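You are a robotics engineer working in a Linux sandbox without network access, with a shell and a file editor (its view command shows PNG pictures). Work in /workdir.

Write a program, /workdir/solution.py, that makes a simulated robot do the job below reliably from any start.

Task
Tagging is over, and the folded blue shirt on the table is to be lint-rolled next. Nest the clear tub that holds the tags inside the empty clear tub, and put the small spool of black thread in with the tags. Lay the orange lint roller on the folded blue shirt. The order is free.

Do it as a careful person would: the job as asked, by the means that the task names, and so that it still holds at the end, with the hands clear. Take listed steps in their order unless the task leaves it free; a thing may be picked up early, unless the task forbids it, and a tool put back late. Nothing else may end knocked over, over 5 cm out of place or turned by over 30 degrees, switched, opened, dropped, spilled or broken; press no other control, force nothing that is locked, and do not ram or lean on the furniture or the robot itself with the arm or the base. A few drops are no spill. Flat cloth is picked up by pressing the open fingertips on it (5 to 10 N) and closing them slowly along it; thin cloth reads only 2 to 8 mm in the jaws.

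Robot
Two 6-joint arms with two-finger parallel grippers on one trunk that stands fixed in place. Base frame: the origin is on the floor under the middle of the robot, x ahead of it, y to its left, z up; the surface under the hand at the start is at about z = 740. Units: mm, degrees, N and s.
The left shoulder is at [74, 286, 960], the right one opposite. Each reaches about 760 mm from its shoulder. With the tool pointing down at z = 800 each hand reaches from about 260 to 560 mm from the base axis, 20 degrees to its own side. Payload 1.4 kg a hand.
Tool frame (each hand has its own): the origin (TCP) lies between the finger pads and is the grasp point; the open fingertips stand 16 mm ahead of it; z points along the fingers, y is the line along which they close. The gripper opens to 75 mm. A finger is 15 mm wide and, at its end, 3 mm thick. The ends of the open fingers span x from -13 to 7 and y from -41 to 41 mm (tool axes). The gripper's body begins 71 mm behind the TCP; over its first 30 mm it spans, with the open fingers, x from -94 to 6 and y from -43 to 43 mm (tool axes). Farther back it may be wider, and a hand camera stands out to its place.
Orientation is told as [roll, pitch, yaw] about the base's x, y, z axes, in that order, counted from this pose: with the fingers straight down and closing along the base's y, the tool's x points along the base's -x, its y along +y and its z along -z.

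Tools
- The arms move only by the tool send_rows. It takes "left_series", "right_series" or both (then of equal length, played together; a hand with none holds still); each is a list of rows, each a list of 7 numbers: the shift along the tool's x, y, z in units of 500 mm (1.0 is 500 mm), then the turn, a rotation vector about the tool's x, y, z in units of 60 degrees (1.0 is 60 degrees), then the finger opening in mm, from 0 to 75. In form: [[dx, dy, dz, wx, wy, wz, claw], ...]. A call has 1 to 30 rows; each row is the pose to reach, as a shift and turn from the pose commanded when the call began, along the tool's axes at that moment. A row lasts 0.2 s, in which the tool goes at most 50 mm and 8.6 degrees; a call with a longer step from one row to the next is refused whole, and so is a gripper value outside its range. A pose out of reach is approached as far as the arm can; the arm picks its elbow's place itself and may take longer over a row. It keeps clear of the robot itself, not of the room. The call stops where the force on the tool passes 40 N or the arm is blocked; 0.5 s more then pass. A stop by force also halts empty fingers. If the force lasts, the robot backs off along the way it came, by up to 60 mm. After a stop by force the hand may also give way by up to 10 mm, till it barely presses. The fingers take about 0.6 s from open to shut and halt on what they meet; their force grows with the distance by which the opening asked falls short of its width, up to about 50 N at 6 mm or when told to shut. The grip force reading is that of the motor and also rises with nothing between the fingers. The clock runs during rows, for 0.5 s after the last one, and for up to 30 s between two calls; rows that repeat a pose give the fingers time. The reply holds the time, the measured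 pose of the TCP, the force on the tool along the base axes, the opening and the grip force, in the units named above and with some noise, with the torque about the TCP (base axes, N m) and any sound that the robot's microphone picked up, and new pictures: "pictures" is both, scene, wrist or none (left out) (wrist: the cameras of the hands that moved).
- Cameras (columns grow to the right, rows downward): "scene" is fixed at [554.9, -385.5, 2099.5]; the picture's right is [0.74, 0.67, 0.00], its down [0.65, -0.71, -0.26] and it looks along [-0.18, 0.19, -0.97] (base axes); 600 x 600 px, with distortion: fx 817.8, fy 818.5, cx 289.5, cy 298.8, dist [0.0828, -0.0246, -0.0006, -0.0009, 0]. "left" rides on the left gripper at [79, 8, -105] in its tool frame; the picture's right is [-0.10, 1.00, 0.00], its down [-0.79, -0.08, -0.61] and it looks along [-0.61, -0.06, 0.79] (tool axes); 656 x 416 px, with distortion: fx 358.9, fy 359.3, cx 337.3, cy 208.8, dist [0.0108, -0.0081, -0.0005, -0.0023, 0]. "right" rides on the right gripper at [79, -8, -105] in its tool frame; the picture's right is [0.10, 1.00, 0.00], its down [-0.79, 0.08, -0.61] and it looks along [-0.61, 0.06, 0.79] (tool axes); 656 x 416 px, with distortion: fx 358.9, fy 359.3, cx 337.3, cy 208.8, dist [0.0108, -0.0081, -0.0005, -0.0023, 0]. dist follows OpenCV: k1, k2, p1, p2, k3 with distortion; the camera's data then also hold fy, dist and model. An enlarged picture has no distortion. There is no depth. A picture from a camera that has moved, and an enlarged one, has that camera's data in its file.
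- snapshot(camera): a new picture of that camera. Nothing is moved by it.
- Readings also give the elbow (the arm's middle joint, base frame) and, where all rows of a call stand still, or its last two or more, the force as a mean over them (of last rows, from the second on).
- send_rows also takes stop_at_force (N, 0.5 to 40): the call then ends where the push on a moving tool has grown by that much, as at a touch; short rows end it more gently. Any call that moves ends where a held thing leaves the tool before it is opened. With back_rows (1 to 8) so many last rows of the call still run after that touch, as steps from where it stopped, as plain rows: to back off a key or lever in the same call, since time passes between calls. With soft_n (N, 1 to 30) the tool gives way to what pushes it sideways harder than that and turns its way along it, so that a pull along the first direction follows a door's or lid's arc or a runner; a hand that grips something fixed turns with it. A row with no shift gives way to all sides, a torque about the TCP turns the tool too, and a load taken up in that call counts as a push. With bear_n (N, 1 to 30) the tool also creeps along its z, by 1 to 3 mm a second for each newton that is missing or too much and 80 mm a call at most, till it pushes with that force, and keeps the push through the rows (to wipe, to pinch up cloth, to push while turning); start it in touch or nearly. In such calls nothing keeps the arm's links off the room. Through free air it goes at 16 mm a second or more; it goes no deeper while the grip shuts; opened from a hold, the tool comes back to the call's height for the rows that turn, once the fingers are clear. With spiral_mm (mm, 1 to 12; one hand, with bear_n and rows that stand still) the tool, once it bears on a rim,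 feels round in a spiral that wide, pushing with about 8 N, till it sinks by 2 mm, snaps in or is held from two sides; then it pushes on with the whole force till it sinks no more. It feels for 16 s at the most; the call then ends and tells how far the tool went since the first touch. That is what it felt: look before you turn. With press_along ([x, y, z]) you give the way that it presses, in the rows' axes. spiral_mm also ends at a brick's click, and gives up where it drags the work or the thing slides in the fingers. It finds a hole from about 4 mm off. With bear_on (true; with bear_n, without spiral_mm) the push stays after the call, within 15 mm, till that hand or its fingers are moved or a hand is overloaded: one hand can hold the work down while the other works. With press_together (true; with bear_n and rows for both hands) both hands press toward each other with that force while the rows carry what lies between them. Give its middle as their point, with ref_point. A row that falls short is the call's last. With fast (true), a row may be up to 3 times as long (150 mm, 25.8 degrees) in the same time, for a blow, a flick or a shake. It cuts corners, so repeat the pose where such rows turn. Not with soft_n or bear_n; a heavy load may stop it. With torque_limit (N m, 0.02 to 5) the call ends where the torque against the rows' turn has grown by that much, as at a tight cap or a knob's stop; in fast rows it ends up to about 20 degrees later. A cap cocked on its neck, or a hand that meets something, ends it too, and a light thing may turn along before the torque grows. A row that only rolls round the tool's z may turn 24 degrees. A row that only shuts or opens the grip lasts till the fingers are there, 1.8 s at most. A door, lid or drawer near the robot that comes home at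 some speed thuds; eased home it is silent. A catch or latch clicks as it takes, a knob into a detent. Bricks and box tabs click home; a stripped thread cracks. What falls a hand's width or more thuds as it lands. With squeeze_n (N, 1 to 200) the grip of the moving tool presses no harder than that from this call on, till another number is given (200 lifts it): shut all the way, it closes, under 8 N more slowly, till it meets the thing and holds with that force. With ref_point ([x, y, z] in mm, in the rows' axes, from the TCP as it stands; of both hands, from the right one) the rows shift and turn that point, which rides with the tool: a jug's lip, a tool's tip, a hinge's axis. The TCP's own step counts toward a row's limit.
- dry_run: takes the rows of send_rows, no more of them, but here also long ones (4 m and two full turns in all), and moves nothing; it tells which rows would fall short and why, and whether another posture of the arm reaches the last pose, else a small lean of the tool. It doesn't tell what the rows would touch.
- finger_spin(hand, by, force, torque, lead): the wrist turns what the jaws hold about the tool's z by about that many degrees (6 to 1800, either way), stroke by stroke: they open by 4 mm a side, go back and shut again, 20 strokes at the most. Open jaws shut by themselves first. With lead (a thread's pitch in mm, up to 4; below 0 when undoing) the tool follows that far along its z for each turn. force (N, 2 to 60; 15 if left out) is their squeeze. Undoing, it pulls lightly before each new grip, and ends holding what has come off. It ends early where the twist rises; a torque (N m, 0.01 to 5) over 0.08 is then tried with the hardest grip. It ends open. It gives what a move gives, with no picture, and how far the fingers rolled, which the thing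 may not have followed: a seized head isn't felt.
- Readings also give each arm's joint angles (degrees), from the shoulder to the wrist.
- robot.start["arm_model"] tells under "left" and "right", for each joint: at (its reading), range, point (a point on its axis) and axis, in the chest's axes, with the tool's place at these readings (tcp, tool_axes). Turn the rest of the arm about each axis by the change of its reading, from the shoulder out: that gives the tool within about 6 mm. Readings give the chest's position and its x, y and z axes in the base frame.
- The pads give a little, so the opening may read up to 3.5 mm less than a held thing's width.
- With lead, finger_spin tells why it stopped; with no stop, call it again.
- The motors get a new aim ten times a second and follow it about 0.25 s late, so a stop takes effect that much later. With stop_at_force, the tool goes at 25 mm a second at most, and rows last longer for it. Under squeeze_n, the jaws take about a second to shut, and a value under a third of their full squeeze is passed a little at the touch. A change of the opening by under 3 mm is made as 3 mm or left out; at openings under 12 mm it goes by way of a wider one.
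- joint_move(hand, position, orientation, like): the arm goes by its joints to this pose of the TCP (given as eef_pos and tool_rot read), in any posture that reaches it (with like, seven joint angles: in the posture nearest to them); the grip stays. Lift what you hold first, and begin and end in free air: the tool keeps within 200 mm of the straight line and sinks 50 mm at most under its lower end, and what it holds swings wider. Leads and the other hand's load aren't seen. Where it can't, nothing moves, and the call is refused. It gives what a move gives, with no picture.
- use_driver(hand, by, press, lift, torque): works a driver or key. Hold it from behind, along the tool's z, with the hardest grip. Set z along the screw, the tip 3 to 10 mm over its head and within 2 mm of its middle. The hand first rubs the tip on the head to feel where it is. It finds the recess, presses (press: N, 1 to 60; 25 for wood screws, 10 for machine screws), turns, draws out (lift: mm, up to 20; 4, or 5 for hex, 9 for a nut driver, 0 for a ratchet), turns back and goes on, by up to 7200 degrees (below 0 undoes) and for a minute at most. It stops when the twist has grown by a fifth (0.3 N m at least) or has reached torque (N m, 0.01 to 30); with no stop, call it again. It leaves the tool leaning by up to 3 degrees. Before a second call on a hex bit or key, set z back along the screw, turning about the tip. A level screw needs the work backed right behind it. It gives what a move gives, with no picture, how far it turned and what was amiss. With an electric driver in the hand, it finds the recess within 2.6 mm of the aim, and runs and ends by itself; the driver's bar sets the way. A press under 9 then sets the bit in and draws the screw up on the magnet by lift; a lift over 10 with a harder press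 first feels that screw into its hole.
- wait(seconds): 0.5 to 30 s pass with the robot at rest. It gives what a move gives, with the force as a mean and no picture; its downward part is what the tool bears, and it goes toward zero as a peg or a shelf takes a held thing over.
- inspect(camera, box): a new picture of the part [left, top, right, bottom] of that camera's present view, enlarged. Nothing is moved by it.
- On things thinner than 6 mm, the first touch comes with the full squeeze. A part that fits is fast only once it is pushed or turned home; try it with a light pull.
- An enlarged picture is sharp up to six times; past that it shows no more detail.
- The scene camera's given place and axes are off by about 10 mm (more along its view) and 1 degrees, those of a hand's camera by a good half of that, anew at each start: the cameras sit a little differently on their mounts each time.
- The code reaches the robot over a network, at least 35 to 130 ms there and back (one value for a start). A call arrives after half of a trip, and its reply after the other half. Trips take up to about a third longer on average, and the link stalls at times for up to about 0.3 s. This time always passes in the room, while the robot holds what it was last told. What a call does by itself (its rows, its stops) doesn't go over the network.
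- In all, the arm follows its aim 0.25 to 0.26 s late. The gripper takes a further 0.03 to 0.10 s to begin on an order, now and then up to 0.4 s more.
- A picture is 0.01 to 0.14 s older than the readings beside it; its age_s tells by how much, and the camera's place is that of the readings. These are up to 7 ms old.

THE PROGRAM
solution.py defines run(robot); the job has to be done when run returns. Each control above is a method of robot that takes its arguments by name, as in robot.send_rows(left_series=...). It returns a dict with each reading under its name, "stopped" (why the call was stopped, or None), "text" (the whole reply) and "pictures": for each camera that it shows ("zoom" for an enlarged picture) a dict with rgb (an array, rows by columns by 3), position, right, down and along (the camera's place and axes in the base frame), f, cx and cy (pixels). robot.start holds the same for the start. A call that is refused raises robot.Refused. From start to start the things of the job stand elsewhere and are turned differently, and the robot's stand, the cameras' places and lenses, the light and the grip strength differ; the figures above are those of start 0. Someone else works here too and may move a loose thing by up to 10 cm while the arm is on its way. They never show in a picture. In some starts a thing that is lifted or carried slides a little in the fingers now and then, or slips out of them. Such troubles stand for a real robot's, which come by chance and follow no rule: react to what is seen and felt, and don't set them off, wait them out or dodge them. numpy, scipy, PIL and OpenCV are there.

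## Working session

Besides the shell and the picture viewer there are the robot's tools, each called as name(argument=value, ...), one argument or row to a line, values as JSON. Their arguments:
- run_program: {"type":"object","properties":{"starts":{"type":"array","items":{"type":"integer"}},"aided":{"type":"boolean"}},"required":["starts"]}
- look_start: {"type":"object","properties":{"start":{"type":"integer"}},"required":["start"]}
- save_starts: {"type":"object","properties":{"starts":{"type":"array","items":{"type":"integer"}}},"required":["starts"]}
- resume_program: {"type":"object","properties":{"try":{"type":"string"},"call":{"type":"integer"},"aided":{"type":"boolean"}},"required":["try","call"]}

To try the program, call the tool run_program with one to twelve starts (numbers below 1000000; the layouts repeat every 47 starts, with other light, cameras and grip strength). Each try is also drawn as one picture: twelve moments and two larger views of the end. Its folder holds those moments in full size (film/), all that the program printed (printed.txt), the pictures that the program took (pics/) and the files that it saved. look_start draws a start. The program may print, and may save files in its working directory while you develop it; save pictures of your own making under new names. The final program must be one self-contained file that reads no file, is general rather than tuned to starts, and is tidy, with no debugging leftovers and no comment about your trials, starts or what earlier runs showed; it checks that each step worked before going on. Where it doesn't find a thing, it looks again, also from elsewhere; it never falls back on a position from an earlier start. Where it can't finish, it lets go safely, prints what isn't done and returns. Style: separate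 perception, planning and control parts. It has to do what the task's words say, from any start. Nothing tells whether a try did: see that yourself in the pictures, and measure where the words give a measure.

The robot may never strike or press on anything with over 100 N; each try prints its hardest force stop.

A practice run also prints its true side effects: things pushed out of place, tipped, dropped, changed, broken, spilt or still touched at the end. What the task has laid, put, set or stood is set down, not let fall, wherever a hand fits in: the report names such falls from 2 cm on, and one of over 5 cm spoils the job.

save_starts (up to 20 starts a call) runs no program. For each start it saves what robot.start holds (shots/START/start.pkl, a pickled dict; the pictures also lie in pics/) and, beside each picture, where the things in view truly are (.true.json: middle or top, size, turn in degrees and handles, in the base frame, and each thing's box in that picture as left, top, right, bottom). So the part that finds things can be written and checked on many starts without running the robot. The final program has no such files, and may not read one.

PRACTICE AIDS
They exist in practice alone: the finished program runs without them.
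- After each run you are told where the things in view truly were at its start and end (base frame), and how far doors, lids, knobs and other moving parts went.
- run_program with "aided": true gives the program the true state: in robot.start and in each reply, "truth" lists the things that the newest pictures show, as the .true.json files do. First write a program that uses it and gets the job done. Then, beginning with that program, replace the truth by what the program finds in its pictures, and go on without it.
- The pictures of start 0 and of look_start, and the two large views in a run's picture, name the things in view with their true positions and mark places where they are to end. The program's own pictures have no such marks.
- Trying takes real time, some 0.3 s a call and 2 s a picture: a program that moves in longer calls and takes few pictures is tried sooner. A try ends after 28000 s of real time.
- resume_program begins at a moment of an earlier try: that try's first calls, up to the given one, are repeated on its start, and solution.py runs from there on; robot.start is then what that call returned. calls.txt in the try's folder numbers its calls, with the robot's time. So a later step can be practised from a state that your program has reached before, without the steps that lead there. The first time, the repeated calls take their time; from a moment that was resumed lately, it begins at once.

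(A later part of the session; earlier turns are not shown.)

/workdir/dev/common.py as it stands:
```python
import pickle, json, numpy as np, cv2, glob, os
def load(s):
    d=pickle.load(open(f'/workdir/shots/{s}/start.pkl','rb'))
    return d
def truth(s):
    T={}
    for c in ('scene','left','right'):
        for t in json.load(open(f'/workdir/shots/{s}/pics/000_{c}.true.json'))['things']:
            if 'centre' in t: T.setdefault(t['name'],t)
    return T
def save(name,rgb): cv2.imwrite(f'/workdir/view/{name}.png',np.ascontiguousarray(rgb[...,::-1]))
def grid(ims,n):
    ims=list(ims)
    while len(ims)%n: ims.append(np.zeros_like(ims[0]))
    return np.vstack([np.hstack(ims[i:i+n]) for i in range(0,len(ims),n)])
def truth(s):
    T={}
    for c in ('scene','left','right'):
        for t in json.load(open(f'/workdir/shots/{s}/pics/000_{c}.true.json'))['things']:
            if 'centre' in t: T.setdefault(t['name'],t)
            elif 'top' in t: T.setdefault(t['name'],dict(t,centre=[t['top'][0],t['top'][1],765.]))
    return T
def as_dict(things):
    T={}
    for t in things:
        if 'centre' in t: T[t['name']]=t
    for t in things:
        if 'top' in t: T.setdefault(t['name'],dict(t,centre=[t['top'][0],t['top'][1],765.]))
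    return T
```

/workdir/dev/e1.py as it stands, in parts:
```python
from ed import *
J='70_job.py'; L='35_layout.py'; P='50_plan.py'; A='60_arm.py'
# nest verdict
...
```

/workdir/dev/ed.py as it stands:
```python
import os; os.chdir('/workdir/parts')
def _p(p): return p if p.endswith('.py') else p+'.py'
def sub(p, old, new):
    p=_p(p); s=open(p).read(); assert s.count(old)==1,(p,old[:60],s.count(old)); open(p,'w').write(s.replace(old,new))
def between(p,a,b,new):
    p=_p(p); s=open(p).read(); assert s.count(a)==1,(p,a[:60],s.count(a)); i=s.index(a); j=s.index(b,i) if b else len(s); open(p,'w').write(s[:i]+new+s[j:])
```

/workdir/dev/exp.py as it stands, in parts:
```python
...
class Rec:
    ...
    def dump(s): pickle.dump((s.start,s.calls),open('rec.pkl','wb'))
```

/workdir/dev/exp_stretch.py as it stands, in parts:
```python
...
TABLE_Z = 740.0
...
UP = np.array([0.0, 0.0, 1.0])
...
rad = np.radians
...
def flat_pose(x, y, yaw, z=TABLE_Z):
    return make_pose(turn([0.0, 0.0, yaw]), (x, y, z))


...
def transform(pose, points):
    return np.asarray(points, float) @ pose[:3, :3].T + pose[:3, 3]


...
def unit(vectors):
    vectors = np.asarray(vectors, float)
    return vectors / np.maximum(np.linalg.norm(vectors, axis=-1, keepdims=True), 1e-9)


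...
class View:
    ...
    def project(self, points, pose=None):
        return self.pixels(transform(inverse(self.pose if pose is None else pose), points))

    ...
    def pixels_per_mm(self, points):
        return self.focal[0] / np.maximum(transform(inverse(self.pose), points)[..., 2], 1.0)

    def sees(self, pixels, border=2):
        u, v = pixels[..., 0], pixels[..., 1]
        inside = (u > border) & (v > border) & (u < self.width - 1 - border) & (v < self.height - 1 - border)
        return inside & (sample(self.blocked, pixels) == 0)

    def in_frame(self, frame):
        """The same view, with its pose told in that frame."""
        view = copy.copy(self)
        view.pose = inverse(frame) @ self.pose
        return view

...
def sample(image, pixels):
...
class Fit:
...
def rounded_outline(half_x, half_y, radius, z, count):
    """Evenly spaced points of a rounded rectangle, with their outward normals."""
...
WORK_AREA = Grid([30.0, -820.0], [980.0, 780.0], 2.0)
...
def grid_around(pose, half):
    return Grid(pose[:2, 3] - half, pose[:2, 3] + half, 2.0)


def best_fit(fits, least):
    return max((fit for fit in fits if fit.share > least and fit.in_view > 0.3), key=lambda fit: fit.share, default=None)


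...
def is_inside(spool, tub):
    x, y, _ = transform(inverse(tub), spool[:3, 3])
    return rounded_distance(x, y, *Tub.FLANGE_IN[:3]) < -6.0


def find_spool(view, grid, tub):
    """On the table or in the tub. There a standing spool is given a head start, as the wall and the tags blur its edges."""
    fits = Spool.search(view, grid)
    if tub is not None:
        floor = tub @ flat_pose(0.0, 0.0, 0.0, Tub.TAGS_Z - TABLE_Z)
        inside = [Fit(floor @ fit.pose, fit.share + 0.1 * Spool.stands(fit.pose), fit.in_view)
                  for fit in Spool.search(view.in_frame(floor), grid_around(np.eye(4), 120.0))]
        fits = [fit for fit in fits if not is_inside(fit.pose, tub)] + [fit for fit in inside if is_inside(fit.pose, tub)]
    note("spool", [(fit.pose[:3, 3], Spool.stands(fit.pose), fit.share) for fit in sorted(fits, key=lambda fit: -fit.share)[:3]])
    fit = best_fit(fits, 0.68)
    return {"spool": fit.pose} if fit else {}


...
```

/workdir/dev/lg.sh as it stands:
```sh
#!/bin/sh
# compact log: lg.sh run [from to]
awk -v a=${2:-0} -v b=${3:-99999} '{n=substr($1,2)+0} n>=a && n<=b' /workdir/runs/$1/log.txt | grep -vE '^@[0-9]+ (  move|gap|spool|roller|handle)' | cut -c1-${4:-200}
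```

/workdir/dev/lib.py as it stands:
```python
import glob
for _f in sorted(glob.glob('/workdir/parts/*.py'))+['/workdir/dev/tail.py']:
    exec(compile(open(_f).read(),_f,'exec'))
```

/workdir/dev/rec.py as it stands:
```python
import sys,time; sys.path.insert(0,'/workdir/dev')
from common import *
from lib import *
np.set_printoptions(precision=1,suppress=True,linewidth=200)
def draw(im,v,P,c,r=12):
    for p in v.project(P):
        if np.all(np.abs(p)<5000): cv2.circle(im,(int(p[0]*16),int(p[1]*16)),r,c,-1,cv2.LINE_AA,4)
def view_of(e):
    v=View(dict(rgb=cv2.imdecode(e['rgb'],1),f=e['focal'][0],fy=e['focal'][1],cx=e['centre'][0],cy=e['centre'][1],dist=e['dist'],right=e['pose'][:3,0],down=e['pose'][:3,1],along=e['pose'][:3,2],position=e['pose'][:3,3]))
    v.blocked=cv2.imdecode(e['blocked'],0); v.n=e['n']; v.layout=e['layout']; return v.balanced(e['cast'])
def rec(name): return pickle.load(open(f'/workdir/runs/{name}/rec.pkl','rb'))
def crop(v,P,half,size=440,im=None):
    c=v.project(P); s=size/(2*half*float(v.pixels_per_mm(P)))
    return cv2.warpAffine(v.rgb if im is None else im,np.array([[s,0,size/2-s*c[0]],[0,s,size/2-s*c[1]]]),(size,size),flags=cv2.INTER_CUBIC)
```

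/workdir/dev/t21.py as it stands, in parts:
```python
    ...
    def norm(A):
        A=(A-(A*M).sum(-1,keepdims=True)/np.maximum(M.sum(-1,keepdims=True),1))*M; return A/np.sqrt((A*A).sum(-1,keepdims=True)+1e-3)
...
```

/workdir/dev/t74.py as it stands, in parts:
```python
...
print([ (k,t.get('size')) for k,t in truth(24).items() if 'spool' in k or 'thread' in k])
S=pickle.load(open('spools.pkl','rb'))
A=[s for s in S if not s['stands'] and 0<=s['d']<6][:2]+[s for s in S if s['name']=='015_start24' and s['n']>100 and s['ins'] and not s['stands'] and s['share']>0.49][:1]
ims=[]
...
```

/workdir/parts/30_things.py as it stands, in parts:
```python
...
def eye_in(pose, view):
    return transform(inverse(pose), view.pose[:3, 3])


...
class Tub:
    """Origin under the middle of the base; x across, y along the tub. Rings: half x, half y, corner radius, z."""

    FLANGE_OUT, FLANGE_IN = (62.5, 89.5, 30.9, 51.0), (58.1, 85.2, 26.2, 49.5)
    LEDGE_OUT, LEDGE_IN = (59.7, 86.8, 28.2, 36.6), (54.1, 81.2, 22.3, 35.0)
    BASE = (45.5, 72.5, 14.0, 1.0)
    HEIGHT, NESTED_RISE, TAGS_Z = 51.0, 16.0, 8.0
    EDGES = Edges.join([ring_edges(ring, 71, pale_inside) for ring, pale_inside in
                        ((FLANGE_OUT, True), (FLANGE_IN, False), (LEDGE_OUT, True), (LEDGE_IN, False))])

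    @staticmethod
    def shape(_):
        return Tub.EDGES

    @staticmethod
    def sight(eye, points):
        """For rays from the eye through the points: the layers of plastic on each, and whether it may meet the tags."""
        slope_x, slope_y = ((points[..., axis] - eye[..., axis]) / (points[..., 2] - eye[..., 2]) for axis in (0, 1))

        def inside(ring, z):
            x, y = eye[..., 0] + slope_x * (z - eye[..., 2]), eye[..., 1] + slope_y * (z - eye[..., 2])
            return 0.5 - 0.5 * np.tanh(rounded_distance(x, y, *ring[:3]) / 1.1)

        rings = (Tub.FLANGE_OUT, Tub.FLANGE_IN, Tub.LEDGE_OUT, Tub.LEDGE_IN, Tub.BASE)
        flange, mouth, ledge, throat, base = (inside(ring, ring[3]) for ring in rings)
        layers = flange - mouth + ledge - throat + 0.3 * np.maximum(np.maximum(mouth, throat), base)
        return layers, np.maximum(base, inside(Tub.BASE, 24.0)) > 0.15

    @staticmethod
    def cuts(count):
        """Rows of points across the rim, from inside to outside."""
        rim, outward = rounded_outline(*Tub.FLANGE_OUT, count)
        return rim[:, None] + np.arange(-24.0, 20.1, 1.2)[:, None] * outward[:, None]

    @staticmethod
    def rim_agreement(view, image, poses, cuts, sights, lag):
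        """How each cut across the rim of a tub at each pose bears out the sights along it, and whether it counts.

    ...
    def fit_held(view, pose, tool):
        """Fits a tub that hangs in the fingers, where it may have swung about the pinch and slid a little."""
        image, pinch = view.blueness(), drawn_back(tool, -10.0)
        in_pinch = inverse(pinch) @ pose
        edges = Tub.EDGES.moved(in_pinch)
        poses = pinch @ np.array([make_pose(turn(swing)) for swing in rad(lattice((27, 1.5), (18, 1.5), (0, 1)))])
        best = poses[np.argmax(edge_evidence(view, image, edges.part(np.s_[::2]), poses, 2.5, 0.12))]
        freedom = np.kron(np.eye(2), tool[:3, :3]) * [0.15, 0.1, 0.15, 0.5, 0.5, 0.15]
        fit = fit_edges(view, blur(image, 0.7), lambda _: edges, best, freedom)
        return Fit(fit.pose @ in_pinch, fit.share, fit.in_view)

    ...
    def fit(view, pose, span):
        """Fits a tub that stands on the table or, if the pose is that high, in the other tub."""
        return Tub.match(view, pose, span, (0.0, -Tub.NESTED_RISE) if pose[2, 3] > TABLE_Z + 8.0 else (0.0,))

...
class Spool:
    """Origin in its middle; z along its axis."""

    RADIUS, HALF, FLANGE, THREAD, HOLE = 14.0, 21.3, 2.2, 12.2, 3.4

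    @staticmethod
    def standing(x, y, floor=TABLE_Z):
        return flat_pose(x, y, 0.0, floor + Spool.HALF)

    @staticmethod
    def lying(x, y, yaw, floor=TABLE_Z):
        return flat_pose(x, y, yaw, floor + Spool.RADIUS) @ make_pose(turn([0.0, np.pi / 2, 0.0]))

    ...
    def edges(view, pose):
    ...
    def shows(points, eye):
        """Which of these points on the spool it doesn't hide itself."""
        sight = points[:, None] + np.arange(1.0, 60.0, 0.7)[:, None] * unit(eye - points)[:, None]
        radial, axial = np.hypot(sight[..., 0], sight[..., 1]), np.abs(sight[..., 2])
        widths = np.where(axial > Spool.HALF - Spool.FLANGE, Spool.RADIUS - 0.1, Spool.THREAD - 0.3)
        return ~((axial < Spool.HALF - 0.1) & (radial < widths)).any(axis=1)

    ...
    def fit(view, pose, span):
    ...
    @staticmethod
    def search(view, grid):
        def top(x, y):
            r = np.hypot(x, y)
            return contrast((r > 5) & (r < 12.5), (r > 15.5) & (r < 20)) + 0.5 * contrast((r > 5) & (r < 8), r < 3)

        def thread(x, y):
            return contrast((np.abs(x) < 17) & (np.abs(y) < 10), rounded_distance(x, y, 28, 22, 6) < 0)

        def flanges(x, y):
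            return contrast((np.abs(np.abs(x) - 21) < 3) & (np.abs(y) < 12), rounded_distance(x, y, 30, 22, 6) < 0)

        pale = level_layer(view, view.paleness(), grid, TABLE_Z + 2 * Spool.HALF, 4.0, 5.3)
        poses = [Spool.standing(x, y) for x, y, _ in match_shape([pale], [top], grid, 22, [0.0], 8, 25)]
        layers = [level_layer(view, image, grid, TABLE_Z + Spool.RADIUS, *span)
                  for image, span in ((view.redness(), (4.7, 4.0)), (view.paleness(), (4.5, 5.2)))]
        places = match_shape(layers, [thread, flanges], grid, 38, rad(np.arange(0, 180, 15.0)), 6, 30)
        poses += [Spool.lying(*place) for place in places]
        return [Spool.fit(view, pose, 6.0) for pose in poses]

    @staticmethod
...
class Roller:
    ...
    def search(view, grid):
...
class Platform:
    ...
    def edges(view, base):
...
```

View /workdir/view/a.png

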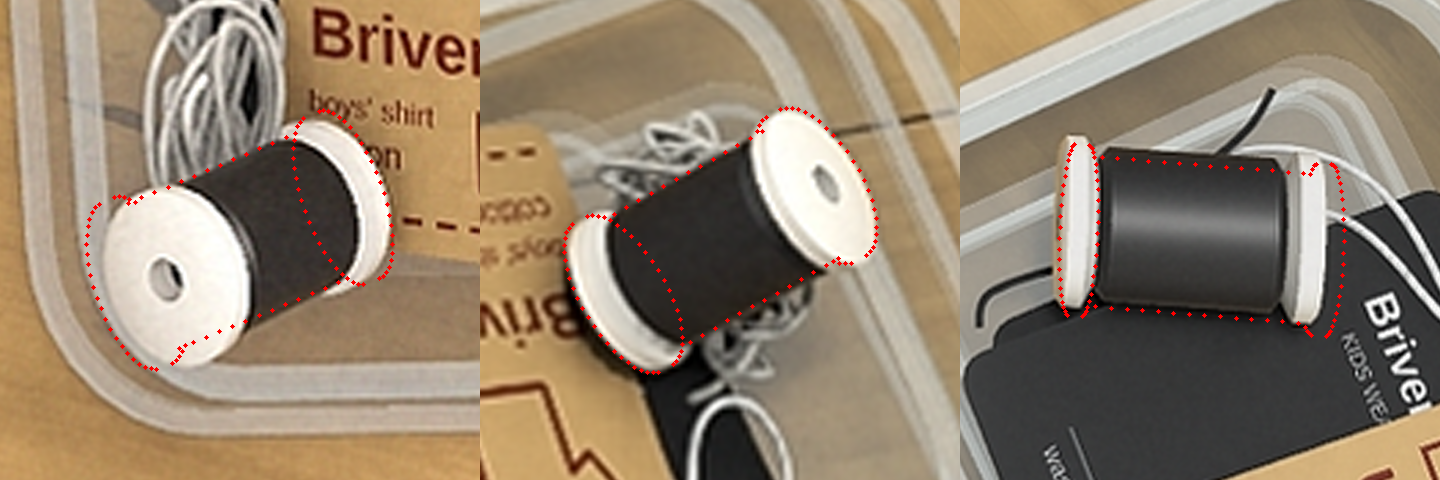

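```bash
cd /workdir/dev; cat > t75.py <<'EOF'
from rec import *
V=[]
for name in ('015_start24','015_start11','015_start20','014_start18','014_start21'):
    st,calls,LOG=rec(name); L=[e for e in LOG if e['kind']=='layout'][0]
    for e in LOG:
        if e['kind']=='look' and e['n'] in (14,18): V.append((view_of(e),L['layout']['spool']))
    V.append((view_of(L),L['layout']['spool']))
st,calls,LOG=rec('015_start24'); V.append((view_of([e for e in LOG if e['kind']=='layout' and e['n']==127][0]),Spool.lying(338.4,88.,rad(-45),762.)))
for F,T in ((2.2,12.2),(3.2,12.2),(4.2,12.2),(4.2,12.8),(5.,12.8)):
    Spool.FLANGE,Spool.THREAD=F,T
    print(F,T,[round(float(Spool.fit(v,p,6.).share),2) for v,p in V])
Spool.FLANGE,Spool.THREAD=4.2,12.8; ims=[]
for v,p in (V[1],V[4],V[-1]):
    p=Spool.fit(v,p,6.).pose
    im=crop(v,p[:3,3],34,480); c=v.project(p[:3,3]); k=480/(68*float(v.pixels_per_mm(p[:3,3])))
    for q in (v.project(transform(p,Spool.edges(v,p).points))-c)*k+240: cv2.circle(im,(int(q[0]),int(q[1])),2,(255,0,0),-1)
    ims.append(im)
save('a',grid(ims,3))
EOF
python3 t75.py
```

```text
2.2 12.2 [0.89, 0.86, 0.8, 0.9, 0.81, 0.76, 0.88, 0.89, 0.9, 0.83, 0.82, 0.96, 0.89, 0.83, 0.98, 0.55]
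3.2 12.2 [0.91, 0.88, 0.83, 0.92, 0.9, 0.75, 0.89, 0.94, 0.9, 0.85, 0.82, 0.98, 0.91, 0.85, 0.98, 0.48]
4.2 12.2 [0.93, 0.92, 0.95, 0.91, 0.91, 0.8, 0.93, 0.93, 0.91, 0.87, 0.88, 1.0, 0.92, 0.94, 1.0, 0.62]
4.2 12.8 [0.89, 0.9, 0.93, 0.9, 0.92, 0.79, 0.88, 0.93, 0.91, 0.85, 0.84, 0.94, 0.9, 0.91, 0.96, 0.58]
5.0 12.8 [0.9, 0.92, 0.95, 0.92, 0.93, 0.82, 0.91, 0.95, 0.91, 0.89, 0.91, 0.96, 0.93, 0.93, 0.96, 0.64]
```

View /workdir/view/a.png

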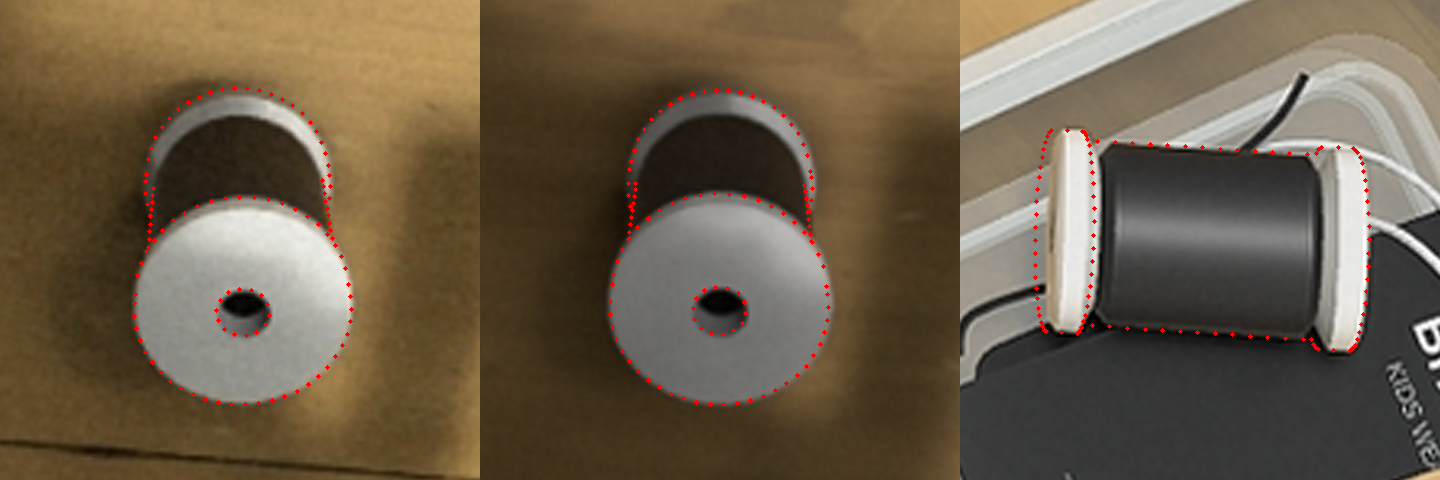

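```bash
cd /workdir/dev; cat > /tmp/e4.py <<'EOF'
import sys; sys.path.insert(0,'/workdir/dev')
from ed import *
sub('30_things','14.0, 21.3, 2.2, 12.2, 3.4','14.0, 21.2, 4.5, 12.4, 3.4')
between('30_things','''    @staticmethod
    def colours(view, pose):''','''    @staticmethod
    def fit(view, pose, span):
        def shape(at):
            return Spool.edges''','''    @staticmethod
    def colour_share(view, pose):
        """How much of the flanges is an even white in the picture, and how much of the thread is far darker."""
        def paleness(rings, facing):
            points, outward = (np.vstack(parts) for parts in zip(*(rounded_outline(r, r, r, z, 24) for r, z in rings)))
            pixels = view.project(transform(pose, points))
            faces_eye = np.sum(facing(points, outward) * unit(eye - points), axis=1) > 0.35
            return sample(image, pixels)[faces_eye & Spool.shows(points, eye) & view.sees(pixels)]

        image, eye, ends = view.paleness(), eye_in(pose, view), np.array([-1.0, 1.0])
        faces = paleness(itertools.product((6.5, 9.0, 11.5), ends * Spool.HALF), lambda points, _: np.sign(points) * UP)
        rims = paleness(itertools.product([Spool.RADIUS], ends * (Spool.HALF - 2.5)), lambda _, outward: outward)
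        thread = paleness(itertools.product([Spool.THREAD], np.linspace(-13.0, 13.0, 5)), lambda _, outward: outward)
        white = np.concatenate([faces, rims])
        if len(white) < 10:
            return 0.0
        level = np.percentile(white, 80)
        return min(np.mean(white > level - 0.3), np.mean(thread < level - 0.6) if len(thread) > 12 else 1.0)

''')
sub('30_things','''        return [Spool.fit(view, pose, 6.0) for pose in poses]
''','''        fits = [Spool.fit(view, pose, 6.0) for pose in poses]
        for fit in fits: fit.parts = fit.share, Spool.colour_share(view, fit.pose)  # dev
        return fits
''')
EOF
python3 /tmp/e4.py; cat > t72.py <<'EOF'
from rec import *
import lib,glob,io,contextlib
from multiprocessing import Pool
def one(name):
    st,calls,LOG=rec(name); out=[]; E=[e for e in LOG if e['kind']=='layout' and 'tag tub' in e['layout']]
    K=[dict(e,layout=E[0]['layout'],wrist=1) for e in LOG if e['kind']=='look' and e['n'] in (14,18)]
    for e in ([E[0],E[-1]]+K if E else []):
        v=view_of(e); tub=e['layout']['tag tub']; floor=tub@flat_pose(0,0,0,Tub.TAGS_Z-TABLE_Z); sp=e['layout'].get('spool')
        fits=[(f,f.pose,0) for f in Spool.search(v,grid_around(sp,260.) if 'wrist' in e else WORK_AREA) if not is_inside(f.pose,tub)]
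        fits+=[(f,floor@f.pose,1) for f in Spool.search(v.in_frame(floor),grid_around(np.eye(4),120.)) if is_inside(floor@f.pose,tub)]
        for f,p,ins in fits:
            if f.share<0.35 or f.in_view<0.3: continue
            out.append(dict(name=name,n=e['n'],wrist='wrist' in e,pose=p,share=f.parts[0],col=f.parts[1],ins=ins,stands=Spool.stands(p),d=np.linalg.norm((sp-p)[:2,3]) if sp is not None else -1,im=crop(v,p[:3,3],40,100)))
    return out
if __name__=='__main__':
    names=[d.split('/')[-1] for d in sorted(glob.glob('/workdir/runs/0*')) if '012'<=d.split('/')[-1]<'016' and os.path.exists(d+'/rec.pkl')]
    pickle.dump(sum(Pool(2).map(one,names),[]),open('spools.pkl','wb'))
EOF
time python3 t72.py > /dev/null; cat > t73.py <<'EOF'
from rec import *
S=pickle.load(open('spools.pkl','rb'))
for s in S: s['sum']=(s['share']+s['col'])/2
for wr in (0,1):
 for ins in (0,1):
  for stands in (1,0):
    for true in (1,0):
        A=[s for s in S if s['wrist']==wr and s['ins']==ins and s['stands']==stands and (0<=s['d']<6)==true]
        if A: print('wrist',wr,'ins',ins,'stands',stands,'acc',true,len(A),*[f"{k} {np.nanpercentile([s[k] for s in A],[0,10,50,90,100]).round(2).tolist()}" for k in ('share','col','sum')])
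A=sorted([s for s in S if not(s['stands'] and 0<=s['d']<6 and s['sum']>0.85)],key=lambda s:-s['sum'])[:36]
ims=[]
for s in A:
    im=cv2.resize(s['im'],(130,130)); cv2.putText(im,'%s %.2f %.2f'%('LS'[int(s['stands'])],s['share'],s['col']),(1,12),0,0.5,(255,0,0),1); cv2.putText(im,s['name'][1:3]+s['name'][9:].rjust(3)+'@%d'%s['n'],(1,125),0,0.42,(0,0,255),1); ims.append(im)
save('a',grid(ims,12))
EOF
python3 t73.py
```

```text
wrist 0 ins 0 stands 1 acc 1 28 share [0.8, 0.81, 0.93, 0.98, 1.0] col [0.88, 0.88, 0.99, 1.0, 1.0] sum [0.84, 0.84, 0.96, 0.99, 1.0]
wrist 0 ins 0 stands 1 acc 0 1 share [0.35, 0.35, 0.35, 0.35, 0.35] col [0.99, 0.99, 0.99, 0.99, 0.99] sum [0.67, 0.67, 0.67, 0.67, 0.67]
wrist 0 ins 0 stands 0 acc 0 18 share [0.35, 0.35, 0.36, 0.41, 0.42] col [0.5, 0.5, 0.8, 0.8, 0.89] sum [0.43, 0.46, 0.58, 0.6, 0.62]
wrist 0 ins 1 stands 1 acc 1 24 share [0.81, 0.85, 0.92, 0.97, 1.0] col [0.86, 0.89, 1.0, 1.0, 1.0] sum [0.83, 0.87, 0.94, 0.98, 1.0]
wrist 0 ins 1 stands 1 acc 0 71 share [0.35, 0.36, 0.41, 0.51, 0.68] col [0.0, 0.39, 0.57, 0.85, 1.0] sum [0.18, 0.4, 0.52, 0.62, 0.84]
wrist 0 ins 1 stands 0 acc 1 1 share [0.65, 0.65, 0.65, 0.65, 0.65] col [0.54, 0.54, 0.54, 0.54, 0.54] sum [0.6, 0.6, 0.6, 0.6, 0.6]
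wrist 0 ins 1 stands 0 acc 0 126 share [0.35, 0.36, 0.4, 0.5, 0.6] col [0.0, 0.31, 0.56, 0.74, 0.96] sum [0.23, 0.37, 0.5, 0.58, 0.77]
wrist 1 ins 0 stands 1 acc 1 24 share [0.83, 0.9, 0.92, 0.95, 0.96] col [0.61, 0.63, 0.94, 1.0, 1.0] sum [0.76, 0.77, 0.94, 0.97, 0.98]
wrist 1 ins 0 stands 1 acc 0 1 share [0.41, 0.41, 0.41, 0.41, 0.41] col [0.76, 0.76, 0.76, 0.76, 0.76] sum [0.58, 0.58, 0.58, 0.58, 0.58]
wrist 1 ins 0 stands 0 acc 0 3 share [0.37, 0.37, 0.38, 0.44, 0.45] col [0.0, 0.11, 0.55, 0.63, 0.65] sum [0.19, 0.25, 0.5, 0.51, 0.52]
wrist 1 ins 1 stands 1 acc 0 3 share [0.35, 0.35, 0.36, 0.39, 0.4] col [0.06, 0.07, 0.11, 0.16, 0.18] sum [0.21, 0.21, 0.23, 0.28, 0.29]
wrist 1 ins 1 stands 0 acc 0 14 share [0.36, 0.36, 0.41, 0.47, 0.54] col [0.0, 0.02, 0.46, 0.73, 0.82] sum [0.21, 0.21, 0.42, 0.59, 0.65]
real	4m31.300s
user	7m30.103s
sys	0m10.608s
```

View /workdir/view/a.png

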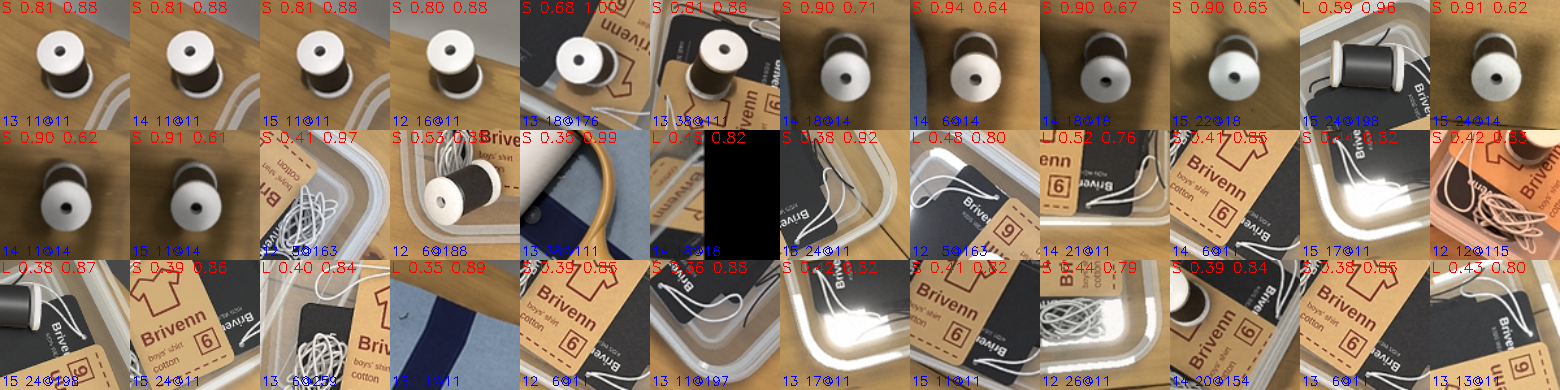

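```bash
cd /workdir/dev; python3 - <<'EOF'
import pickle,numpy as np
S=pickle.load(open('spools.pkl','rb'))
A=sorted(S,key=lambda s:-(s['share']+0.4*(s['col']-0.6)))
print([(s['name'][1:3]+s['name'][9:],s['n'],round(float(s['share']+0.4*(s['col']-0.6)),2)) for s in A if 0.57<s['share']+0.4*(s['col']-0.6)<0.92])
EOF
cat > /tmp/e5.py <<'EOF'
import sys; sys.path.insert(0,'/workdir/dev')
from ed import *
sub('30_things','''        for fit in fits: fit.parts = fit.share, Spool.colour_share(view, fit.pose)  # dev
        return fits
''','''        return [Fit(fit.pose, fit.share + 0.4 * (Spool.colour_share(view, fit.pose) - 0.6), fit.in_view) for fit in fits]
''')
sub('30_things','''    def search(view, grid):
        def top(x, y):''','''    def search(view, grid):
        """Fits of standing and lying spools on the table, each rated by both its edges and its colours."""
        def top(x, y):''')
sub('35_layout','''"""On the table or in the tub. There a standing spool is given a head start, as the wall and the tags blur its edges."""''','''"""On the table, or on the tags in the tub."""''')
sub('35_layout','fit.share + 0.1 * Spool.stands(fit.pose), fit.in_view','fit.share, fit.in_view')
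sub('35_layout','best_fit(fits, 0.68)','best_fit(fits, 0.66)')
EOF
python3 /tmp/e5.py; cd ..; dev/lg.sh 015_start17 60 230 170 | grep -vE 'look (left|right) |sight|tubs'; cd dev;  cat > t71.py <<'EOF'
from rec import *
st,calls,LOG=rec('015_start17')
ims=[]
for e in LOG:
    if e['kind']=='layout' and e['n'] in (111,174,217):
        v=view_of(e); ims.append(crop(v,np.array([460.,55,790]),150,520))
save('a',grid(ims,3))
EOF
python3 t71.py
```

```text
[('1511', 14, 0.92), ('1524', 14, 0.92), ('1311', 11, 0.92), ('1411', 11, 0.92), ('1511', 11, 0.92), ('1411', 14, 0.91), ('1338', 111, 0.91), ('1216', 11, 0.91), ('1318', 176, 0.84), ('1524', 198, 0.73), ('126', 188, 0.63), ('1517', 217, 0.63), ('1524', 11, 0.61), ('1313', 118, 0.59), ('1421', 11, 0.58)]
@61 confirm empty tub [-0.3 -9.0 0.0] 3.0 0.19 0.38
@61 plan tag tub left Nesting False 3.1 5.5 tilt 34.3 [533.6 -45.6 789.1] [460.5 85.5 760.5] (864.0 865.0 865.0 865.0 865.0 865.0)
@64 confirm tag tub [0.0 0.5 0.0] 0.00 0.92 0.67
@68 confirm tag tub [0.9 5.5 0.0] 0.50 0.78 0.60
@71 TROUBLE the tag tub isn't seen where it was
@80 layout {empty tub: [465.5 87.7 740.0], tag tub: [546.4 -103.3 740.0], spool: [545.1 -103.3 769.3], roller: [627.9 -318.4 740.0], shirt: [455.7 -532.7]} (True False Fa
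@80 plan tag tub left Nesting False 3.1 5.5 tilt 27.1 [521.0 -46.4 789.6] [460.5 85.5 760.5] (865.0 866.0 866.0 866.0 866.0 866.0)
@83 confirm empty tub [11.8 -5.3 0.0] 2.00 0.24 0.33
@83 plan tag tub left Nesting False 3.1 5.5 tilt 27.1 [521.0 -46.4 789.6] [460.5 85.5 760.5] (865.0 866.0 866.0 866.0 866.0 866.0)
@86 confirm tag tub [5.6 -6.4 0.0] 0.00 0.23 0.75
@90 confirm tag tub [-0.5 -0.5 0.0] 0.00 0.89 0.65
@97 held [0.9 -0.8 -0.2] [1.0 -0.5 -0.5] 0.90 0.49
@98 nger_gap: 75.0
@102 TROUBLE the left arm stopped: stopped in row 18 (left hand): the held thing left the tool; the commanded pose is now the measured one
@111 pair [457.3 65.5 766.8] 5.5 0.87 0.98 [457.4 86.2] 0.87 0.96
@111 layout {tag tub: [462.2 67.7 766.8], empty tub: [462.3 88.4 740.0], spool: [447.0 121.6 783.6], roller: [627.9 -318.4 740.0], shirt: [455.7 -532.7]} (True False Fals
@111 plan roller right Laying False 0.67 26.0 tilt 12.0 [518.9 -318.1 766.5] [539.4 -547.5 744.0] (819.0 819.0 819.0 819.0 819.0)
@114 confirm roller [0.1 1.8 0.0] 0.18 0.87 1.00
@118 confirm roller [3.8 9.1 0.0] 1.31 0.25 0.79
@121 TROUBLE the roller isn't seen where it was
@130 pair [457.1 65.5 766.0] 5.6 0.87 0.98 [457.3 86.2] 0.87 0.96
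@130 layout {tag tub: [462.0 67.7 766.0], empty tub: [462.3 88.4 740.0], spool: [446.7 121.9 782.7], roller: [738.3 -327.4 740.0], shirt: [455.7 -532.7]} (True False Fals
@130 plan roller right Laying False 1.64 26.0 tilt 24.0 [622.0 -314.5 764.3] [539.4 -547.5 744.0] (816.0 817.0 817.0 817.0 817.0)
@133 confirm roller [-0.5 1.4 0.0] 0.67 0.80 1.00
@137 confirm roller [-0.9 0.1 0.0] 1.04 0.51 1.00
@146 lay 45.0 [-3.7 1.6 -5.1] (-0.10 0.70 1.40)
@148 down [1.6 -1.1 -1.9] 25.5 (2.50 -1.50 2.70)
@161 pair [454.9 68.2 759.9] 4.1 0.87 0.98 [457.3 86.1] 0.86 0.96
@161 layout {tag tub: [459.7 70.4 759.9], empty tub: [462.3 88.3 740.0], spool: [445.5 123.4 778.0], roller: [540.9 -549.6 740.0], shirt: [455.6 -533.1]} (True False True
@161 plan tag tub left Nesting False 0.00 5.5 tilt 14.7 [394.2 63.4 808.0] [457.3 86.1 760.5] (870.0)
@164 confirm tag tub [3.5 1.5 7.0] 9.3 0.49 0.52
@165 TROUBLE the tag tub isn't seen where it was
@174 pair [457.8 54.9 768.0] 16.4 0.95 0.67 [457.3 86.0] 0.96 0.85
@183 pair [455.1 68.1 760.7] 4.2 0.87 0.98 [457.3 86.2] 0.87 0.98
@183 layout {tag tub: [460.0 70.3 760.7], empty tub: [462.3 88.3 740.0], roller: [540.9 -549.6 740.0], shirt: [455.7 -533.1], spool: [445.7 123.1 778.7]} (True False True
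@183 plan tag tub left Nesting False 0.16 5.5 tilt 18.6 [394.2 65.8 809.0] [457.3 86.2 760.5] (871.0)
@186 confirm tag tub [5.2 8.9 7.5] 5.3 0.47 0.52
@190 confirm tag tub [3.6 -2.2 1.6] 8.6 0.47 0.56
@199 TROUBLE the fingers have caught more than they should of the tag tub
@208 pair [440.4 57.2 739.6] 8.6 0.84 0.79 [455.4 76.0] 0.89 0.85
@208 layout {tag tub: [445.2 59.4 739.6], empty tub: [460.3 78.2 740.0], spool: [434.3 118.7 752.8], roller: [540.9 -549.6 740.0], shirt: [455.7 -533.1]} (True False True
@208 TROUBLE no arm has a way to move the tag tub
@217 pair [442.7 55.6 744.7] 10.1 0.85 0.79 [455.3 76.0] 0.90 0.85
@217 layout {tag tub: [447.5 57.9 744.7], empty tub: [460.3 78.2 740.0], spool: [435.2 117.7 756.2], roller: [540.9 -549.6 740.0], shirt: [455.7 -533.1]} (True False True
```

View /workdir/view/a.png

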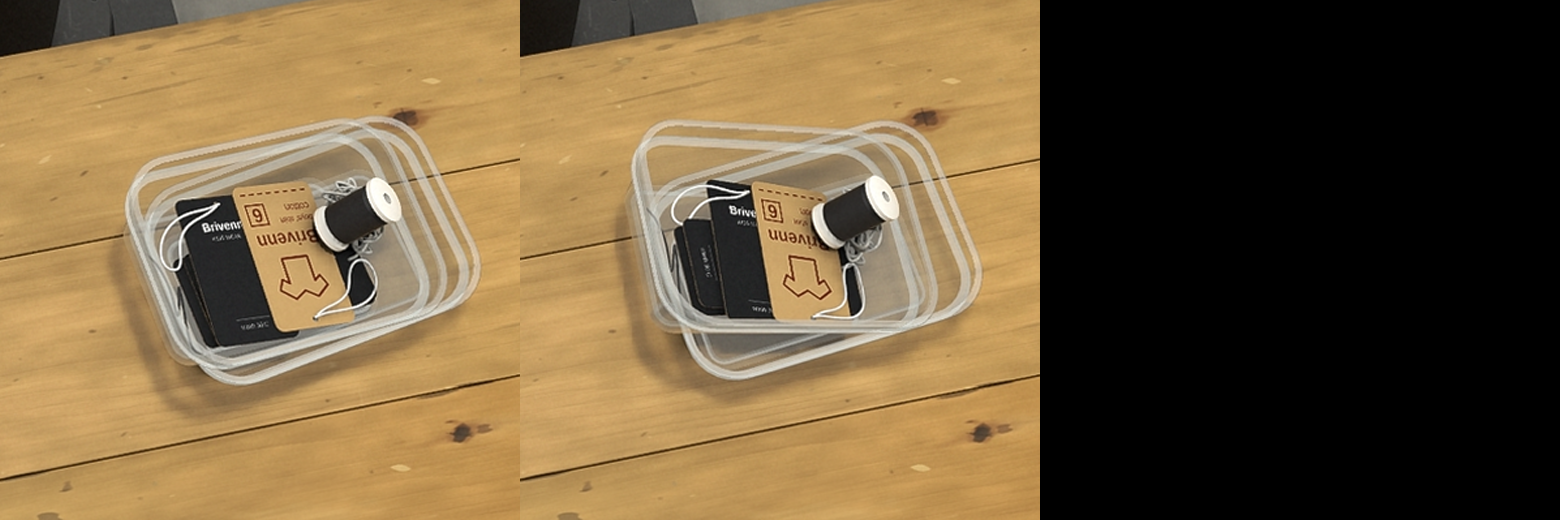

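```bash
cd /workdir; ls runs/015_start17 runs/015_start17/film; grep -h " pair " runs/0*/log.txt | wc -l; for r in runs/0*; do [ -f $r/log.txt ] && grep " pair " $r/log.txt | awk -v r=$r '$5+0>760 || $5+0<748 || $6+0>6 {print r, $0}' | cut -c6-120; done
```

```text
runs/015_start17:
calls.txt
film
film.png
log.txt
pics
printed.txt
rec.pkl
solution.py

runs/015_start17/film:
00_0s.png
01_28s.png
02_46s.png
03_63s.png
04_85s.png
05_104s.png
06_122s.png
07_156s.png
08_194s.png
09_231s.png
10_292s.png
11_327s.png
91
012_start5 @80 pair [370.8 106.3 758.8] 7.3 0.94 1.00 [363.3 111.2] 0.94 1.00
012_start5 @108 pair [370.5 106.3 757.7] 7.0 0.94 1.00 [363.2 111.4] 0.94 1.00
012_start5 @136 pair [370.5 106.3 757.9] 7.1 0.94 1.00 [363.2 111.5] 0.95 1.00
012_start5 @163 pair [370.6 106.6 757.9] 6.9 0.94 1.00 [363.1 111.4] 0.95 1.00
012_start6 @112 pair [574.0 -31.4 739.9] 16.4 0.59 0.88 [503.6 125.8] 0.95 0.83
012_start6 @121 pair [562.0 -6.8 767.0] 21.6 0.91 0.88 [503.7 126.0] 0.96 0.83
012_start6 @136 pair [562.1 -6.9 765.9] 21.6 0.91 0.88 [503.6 126.1] 0.96 0.83
012_start6 @145 pair [561.9 -6.8 766.9] 21.7 0.91 0.88 [503.8 125.9] 0.96 0.83
012_start6 @176 pair [562.0 -6.8 766.6] 21.6 0.91 0.88 [503.7 126.0] 0.96 0.83
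012_start6 @185 pair [561.8 -6.7 767.6] 21.8 0.91 0.88 [503.7 125.9] 0.96 0.83
012_start6 @213 pair [511.7 118.5 833.7] 4.4 0.03 0.58 [440.0 293.5] 0.91 0.92
012_start6 @222 pair [476.1 129.5 762.2] 14.2 0.04 0.54 [440.0 293.7] 0.92 0.92
013_start11 @145 pair [531.0 138.4 743.2] 3.9 0.96 1.00 [528.7 143.5] 0.96 1.00
013_start11 @166 pair [531.5 138.4 744.7] 4.1 0.96 1.00 [528.5 143.1] 0.96 1.00
013_start11 @197 pair [531.0 138.2 744.2] 4.4 0.96 1.00 [528.5 143.4] 0.96 1.00
013_start15 @78 pair [421.9 176.2 743.3] 13.8 0.88 0.75 [426.7 171.7] 0.86 0.75
013_start15 @106 pair [408.6 192.3 748.3] 39.5 0.88 0.75 [426.6 170.9] 0.87 0.75
013_start6 @104 pair [509.5 56.5 744.3] 4.1 0.73 0.71 [509.4 76.4] 0.68 0.69
013_start6 @113 pair [509.6 56.1 744.6] 4.4 0.73 0.71 [509.2 76.4] 0.68 0.69
014_start6 @125 pair [538.1 78.2 767.1] 8.5 0.95 1.00 [533.0 86.0] 0.95 1.00
015_start17 @111 pair [457.3 65.5 766.8] 5.5 0.87 0.98 [457.4 86.2] 0.87 0.96
015_start17 @130 pair [457.1 65.5 766.0] 5.6 0.87 0.98 [457.3 86.2] 0.87 0.96
015_start17 @174 pair [457.8 54.9 768.0] 16.4 0.95 0.67 [457.3 86.0] 0.96 0.85
015_start17 @183 pair [455.1 68.1 760.7] 4.2 0.87 0.98 [457.3 86.2] 0.87 0.98
015_start17 @208 pair [440.4 57.2 739.6] 8.6 0.84 0.79 [455.4 76.0] 0.89 0.85
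015_start17 @217 pair [442.7 55.6 744.7] 10.1 0.85 0.79 [455.3 76.0] 0.90 0.85
```

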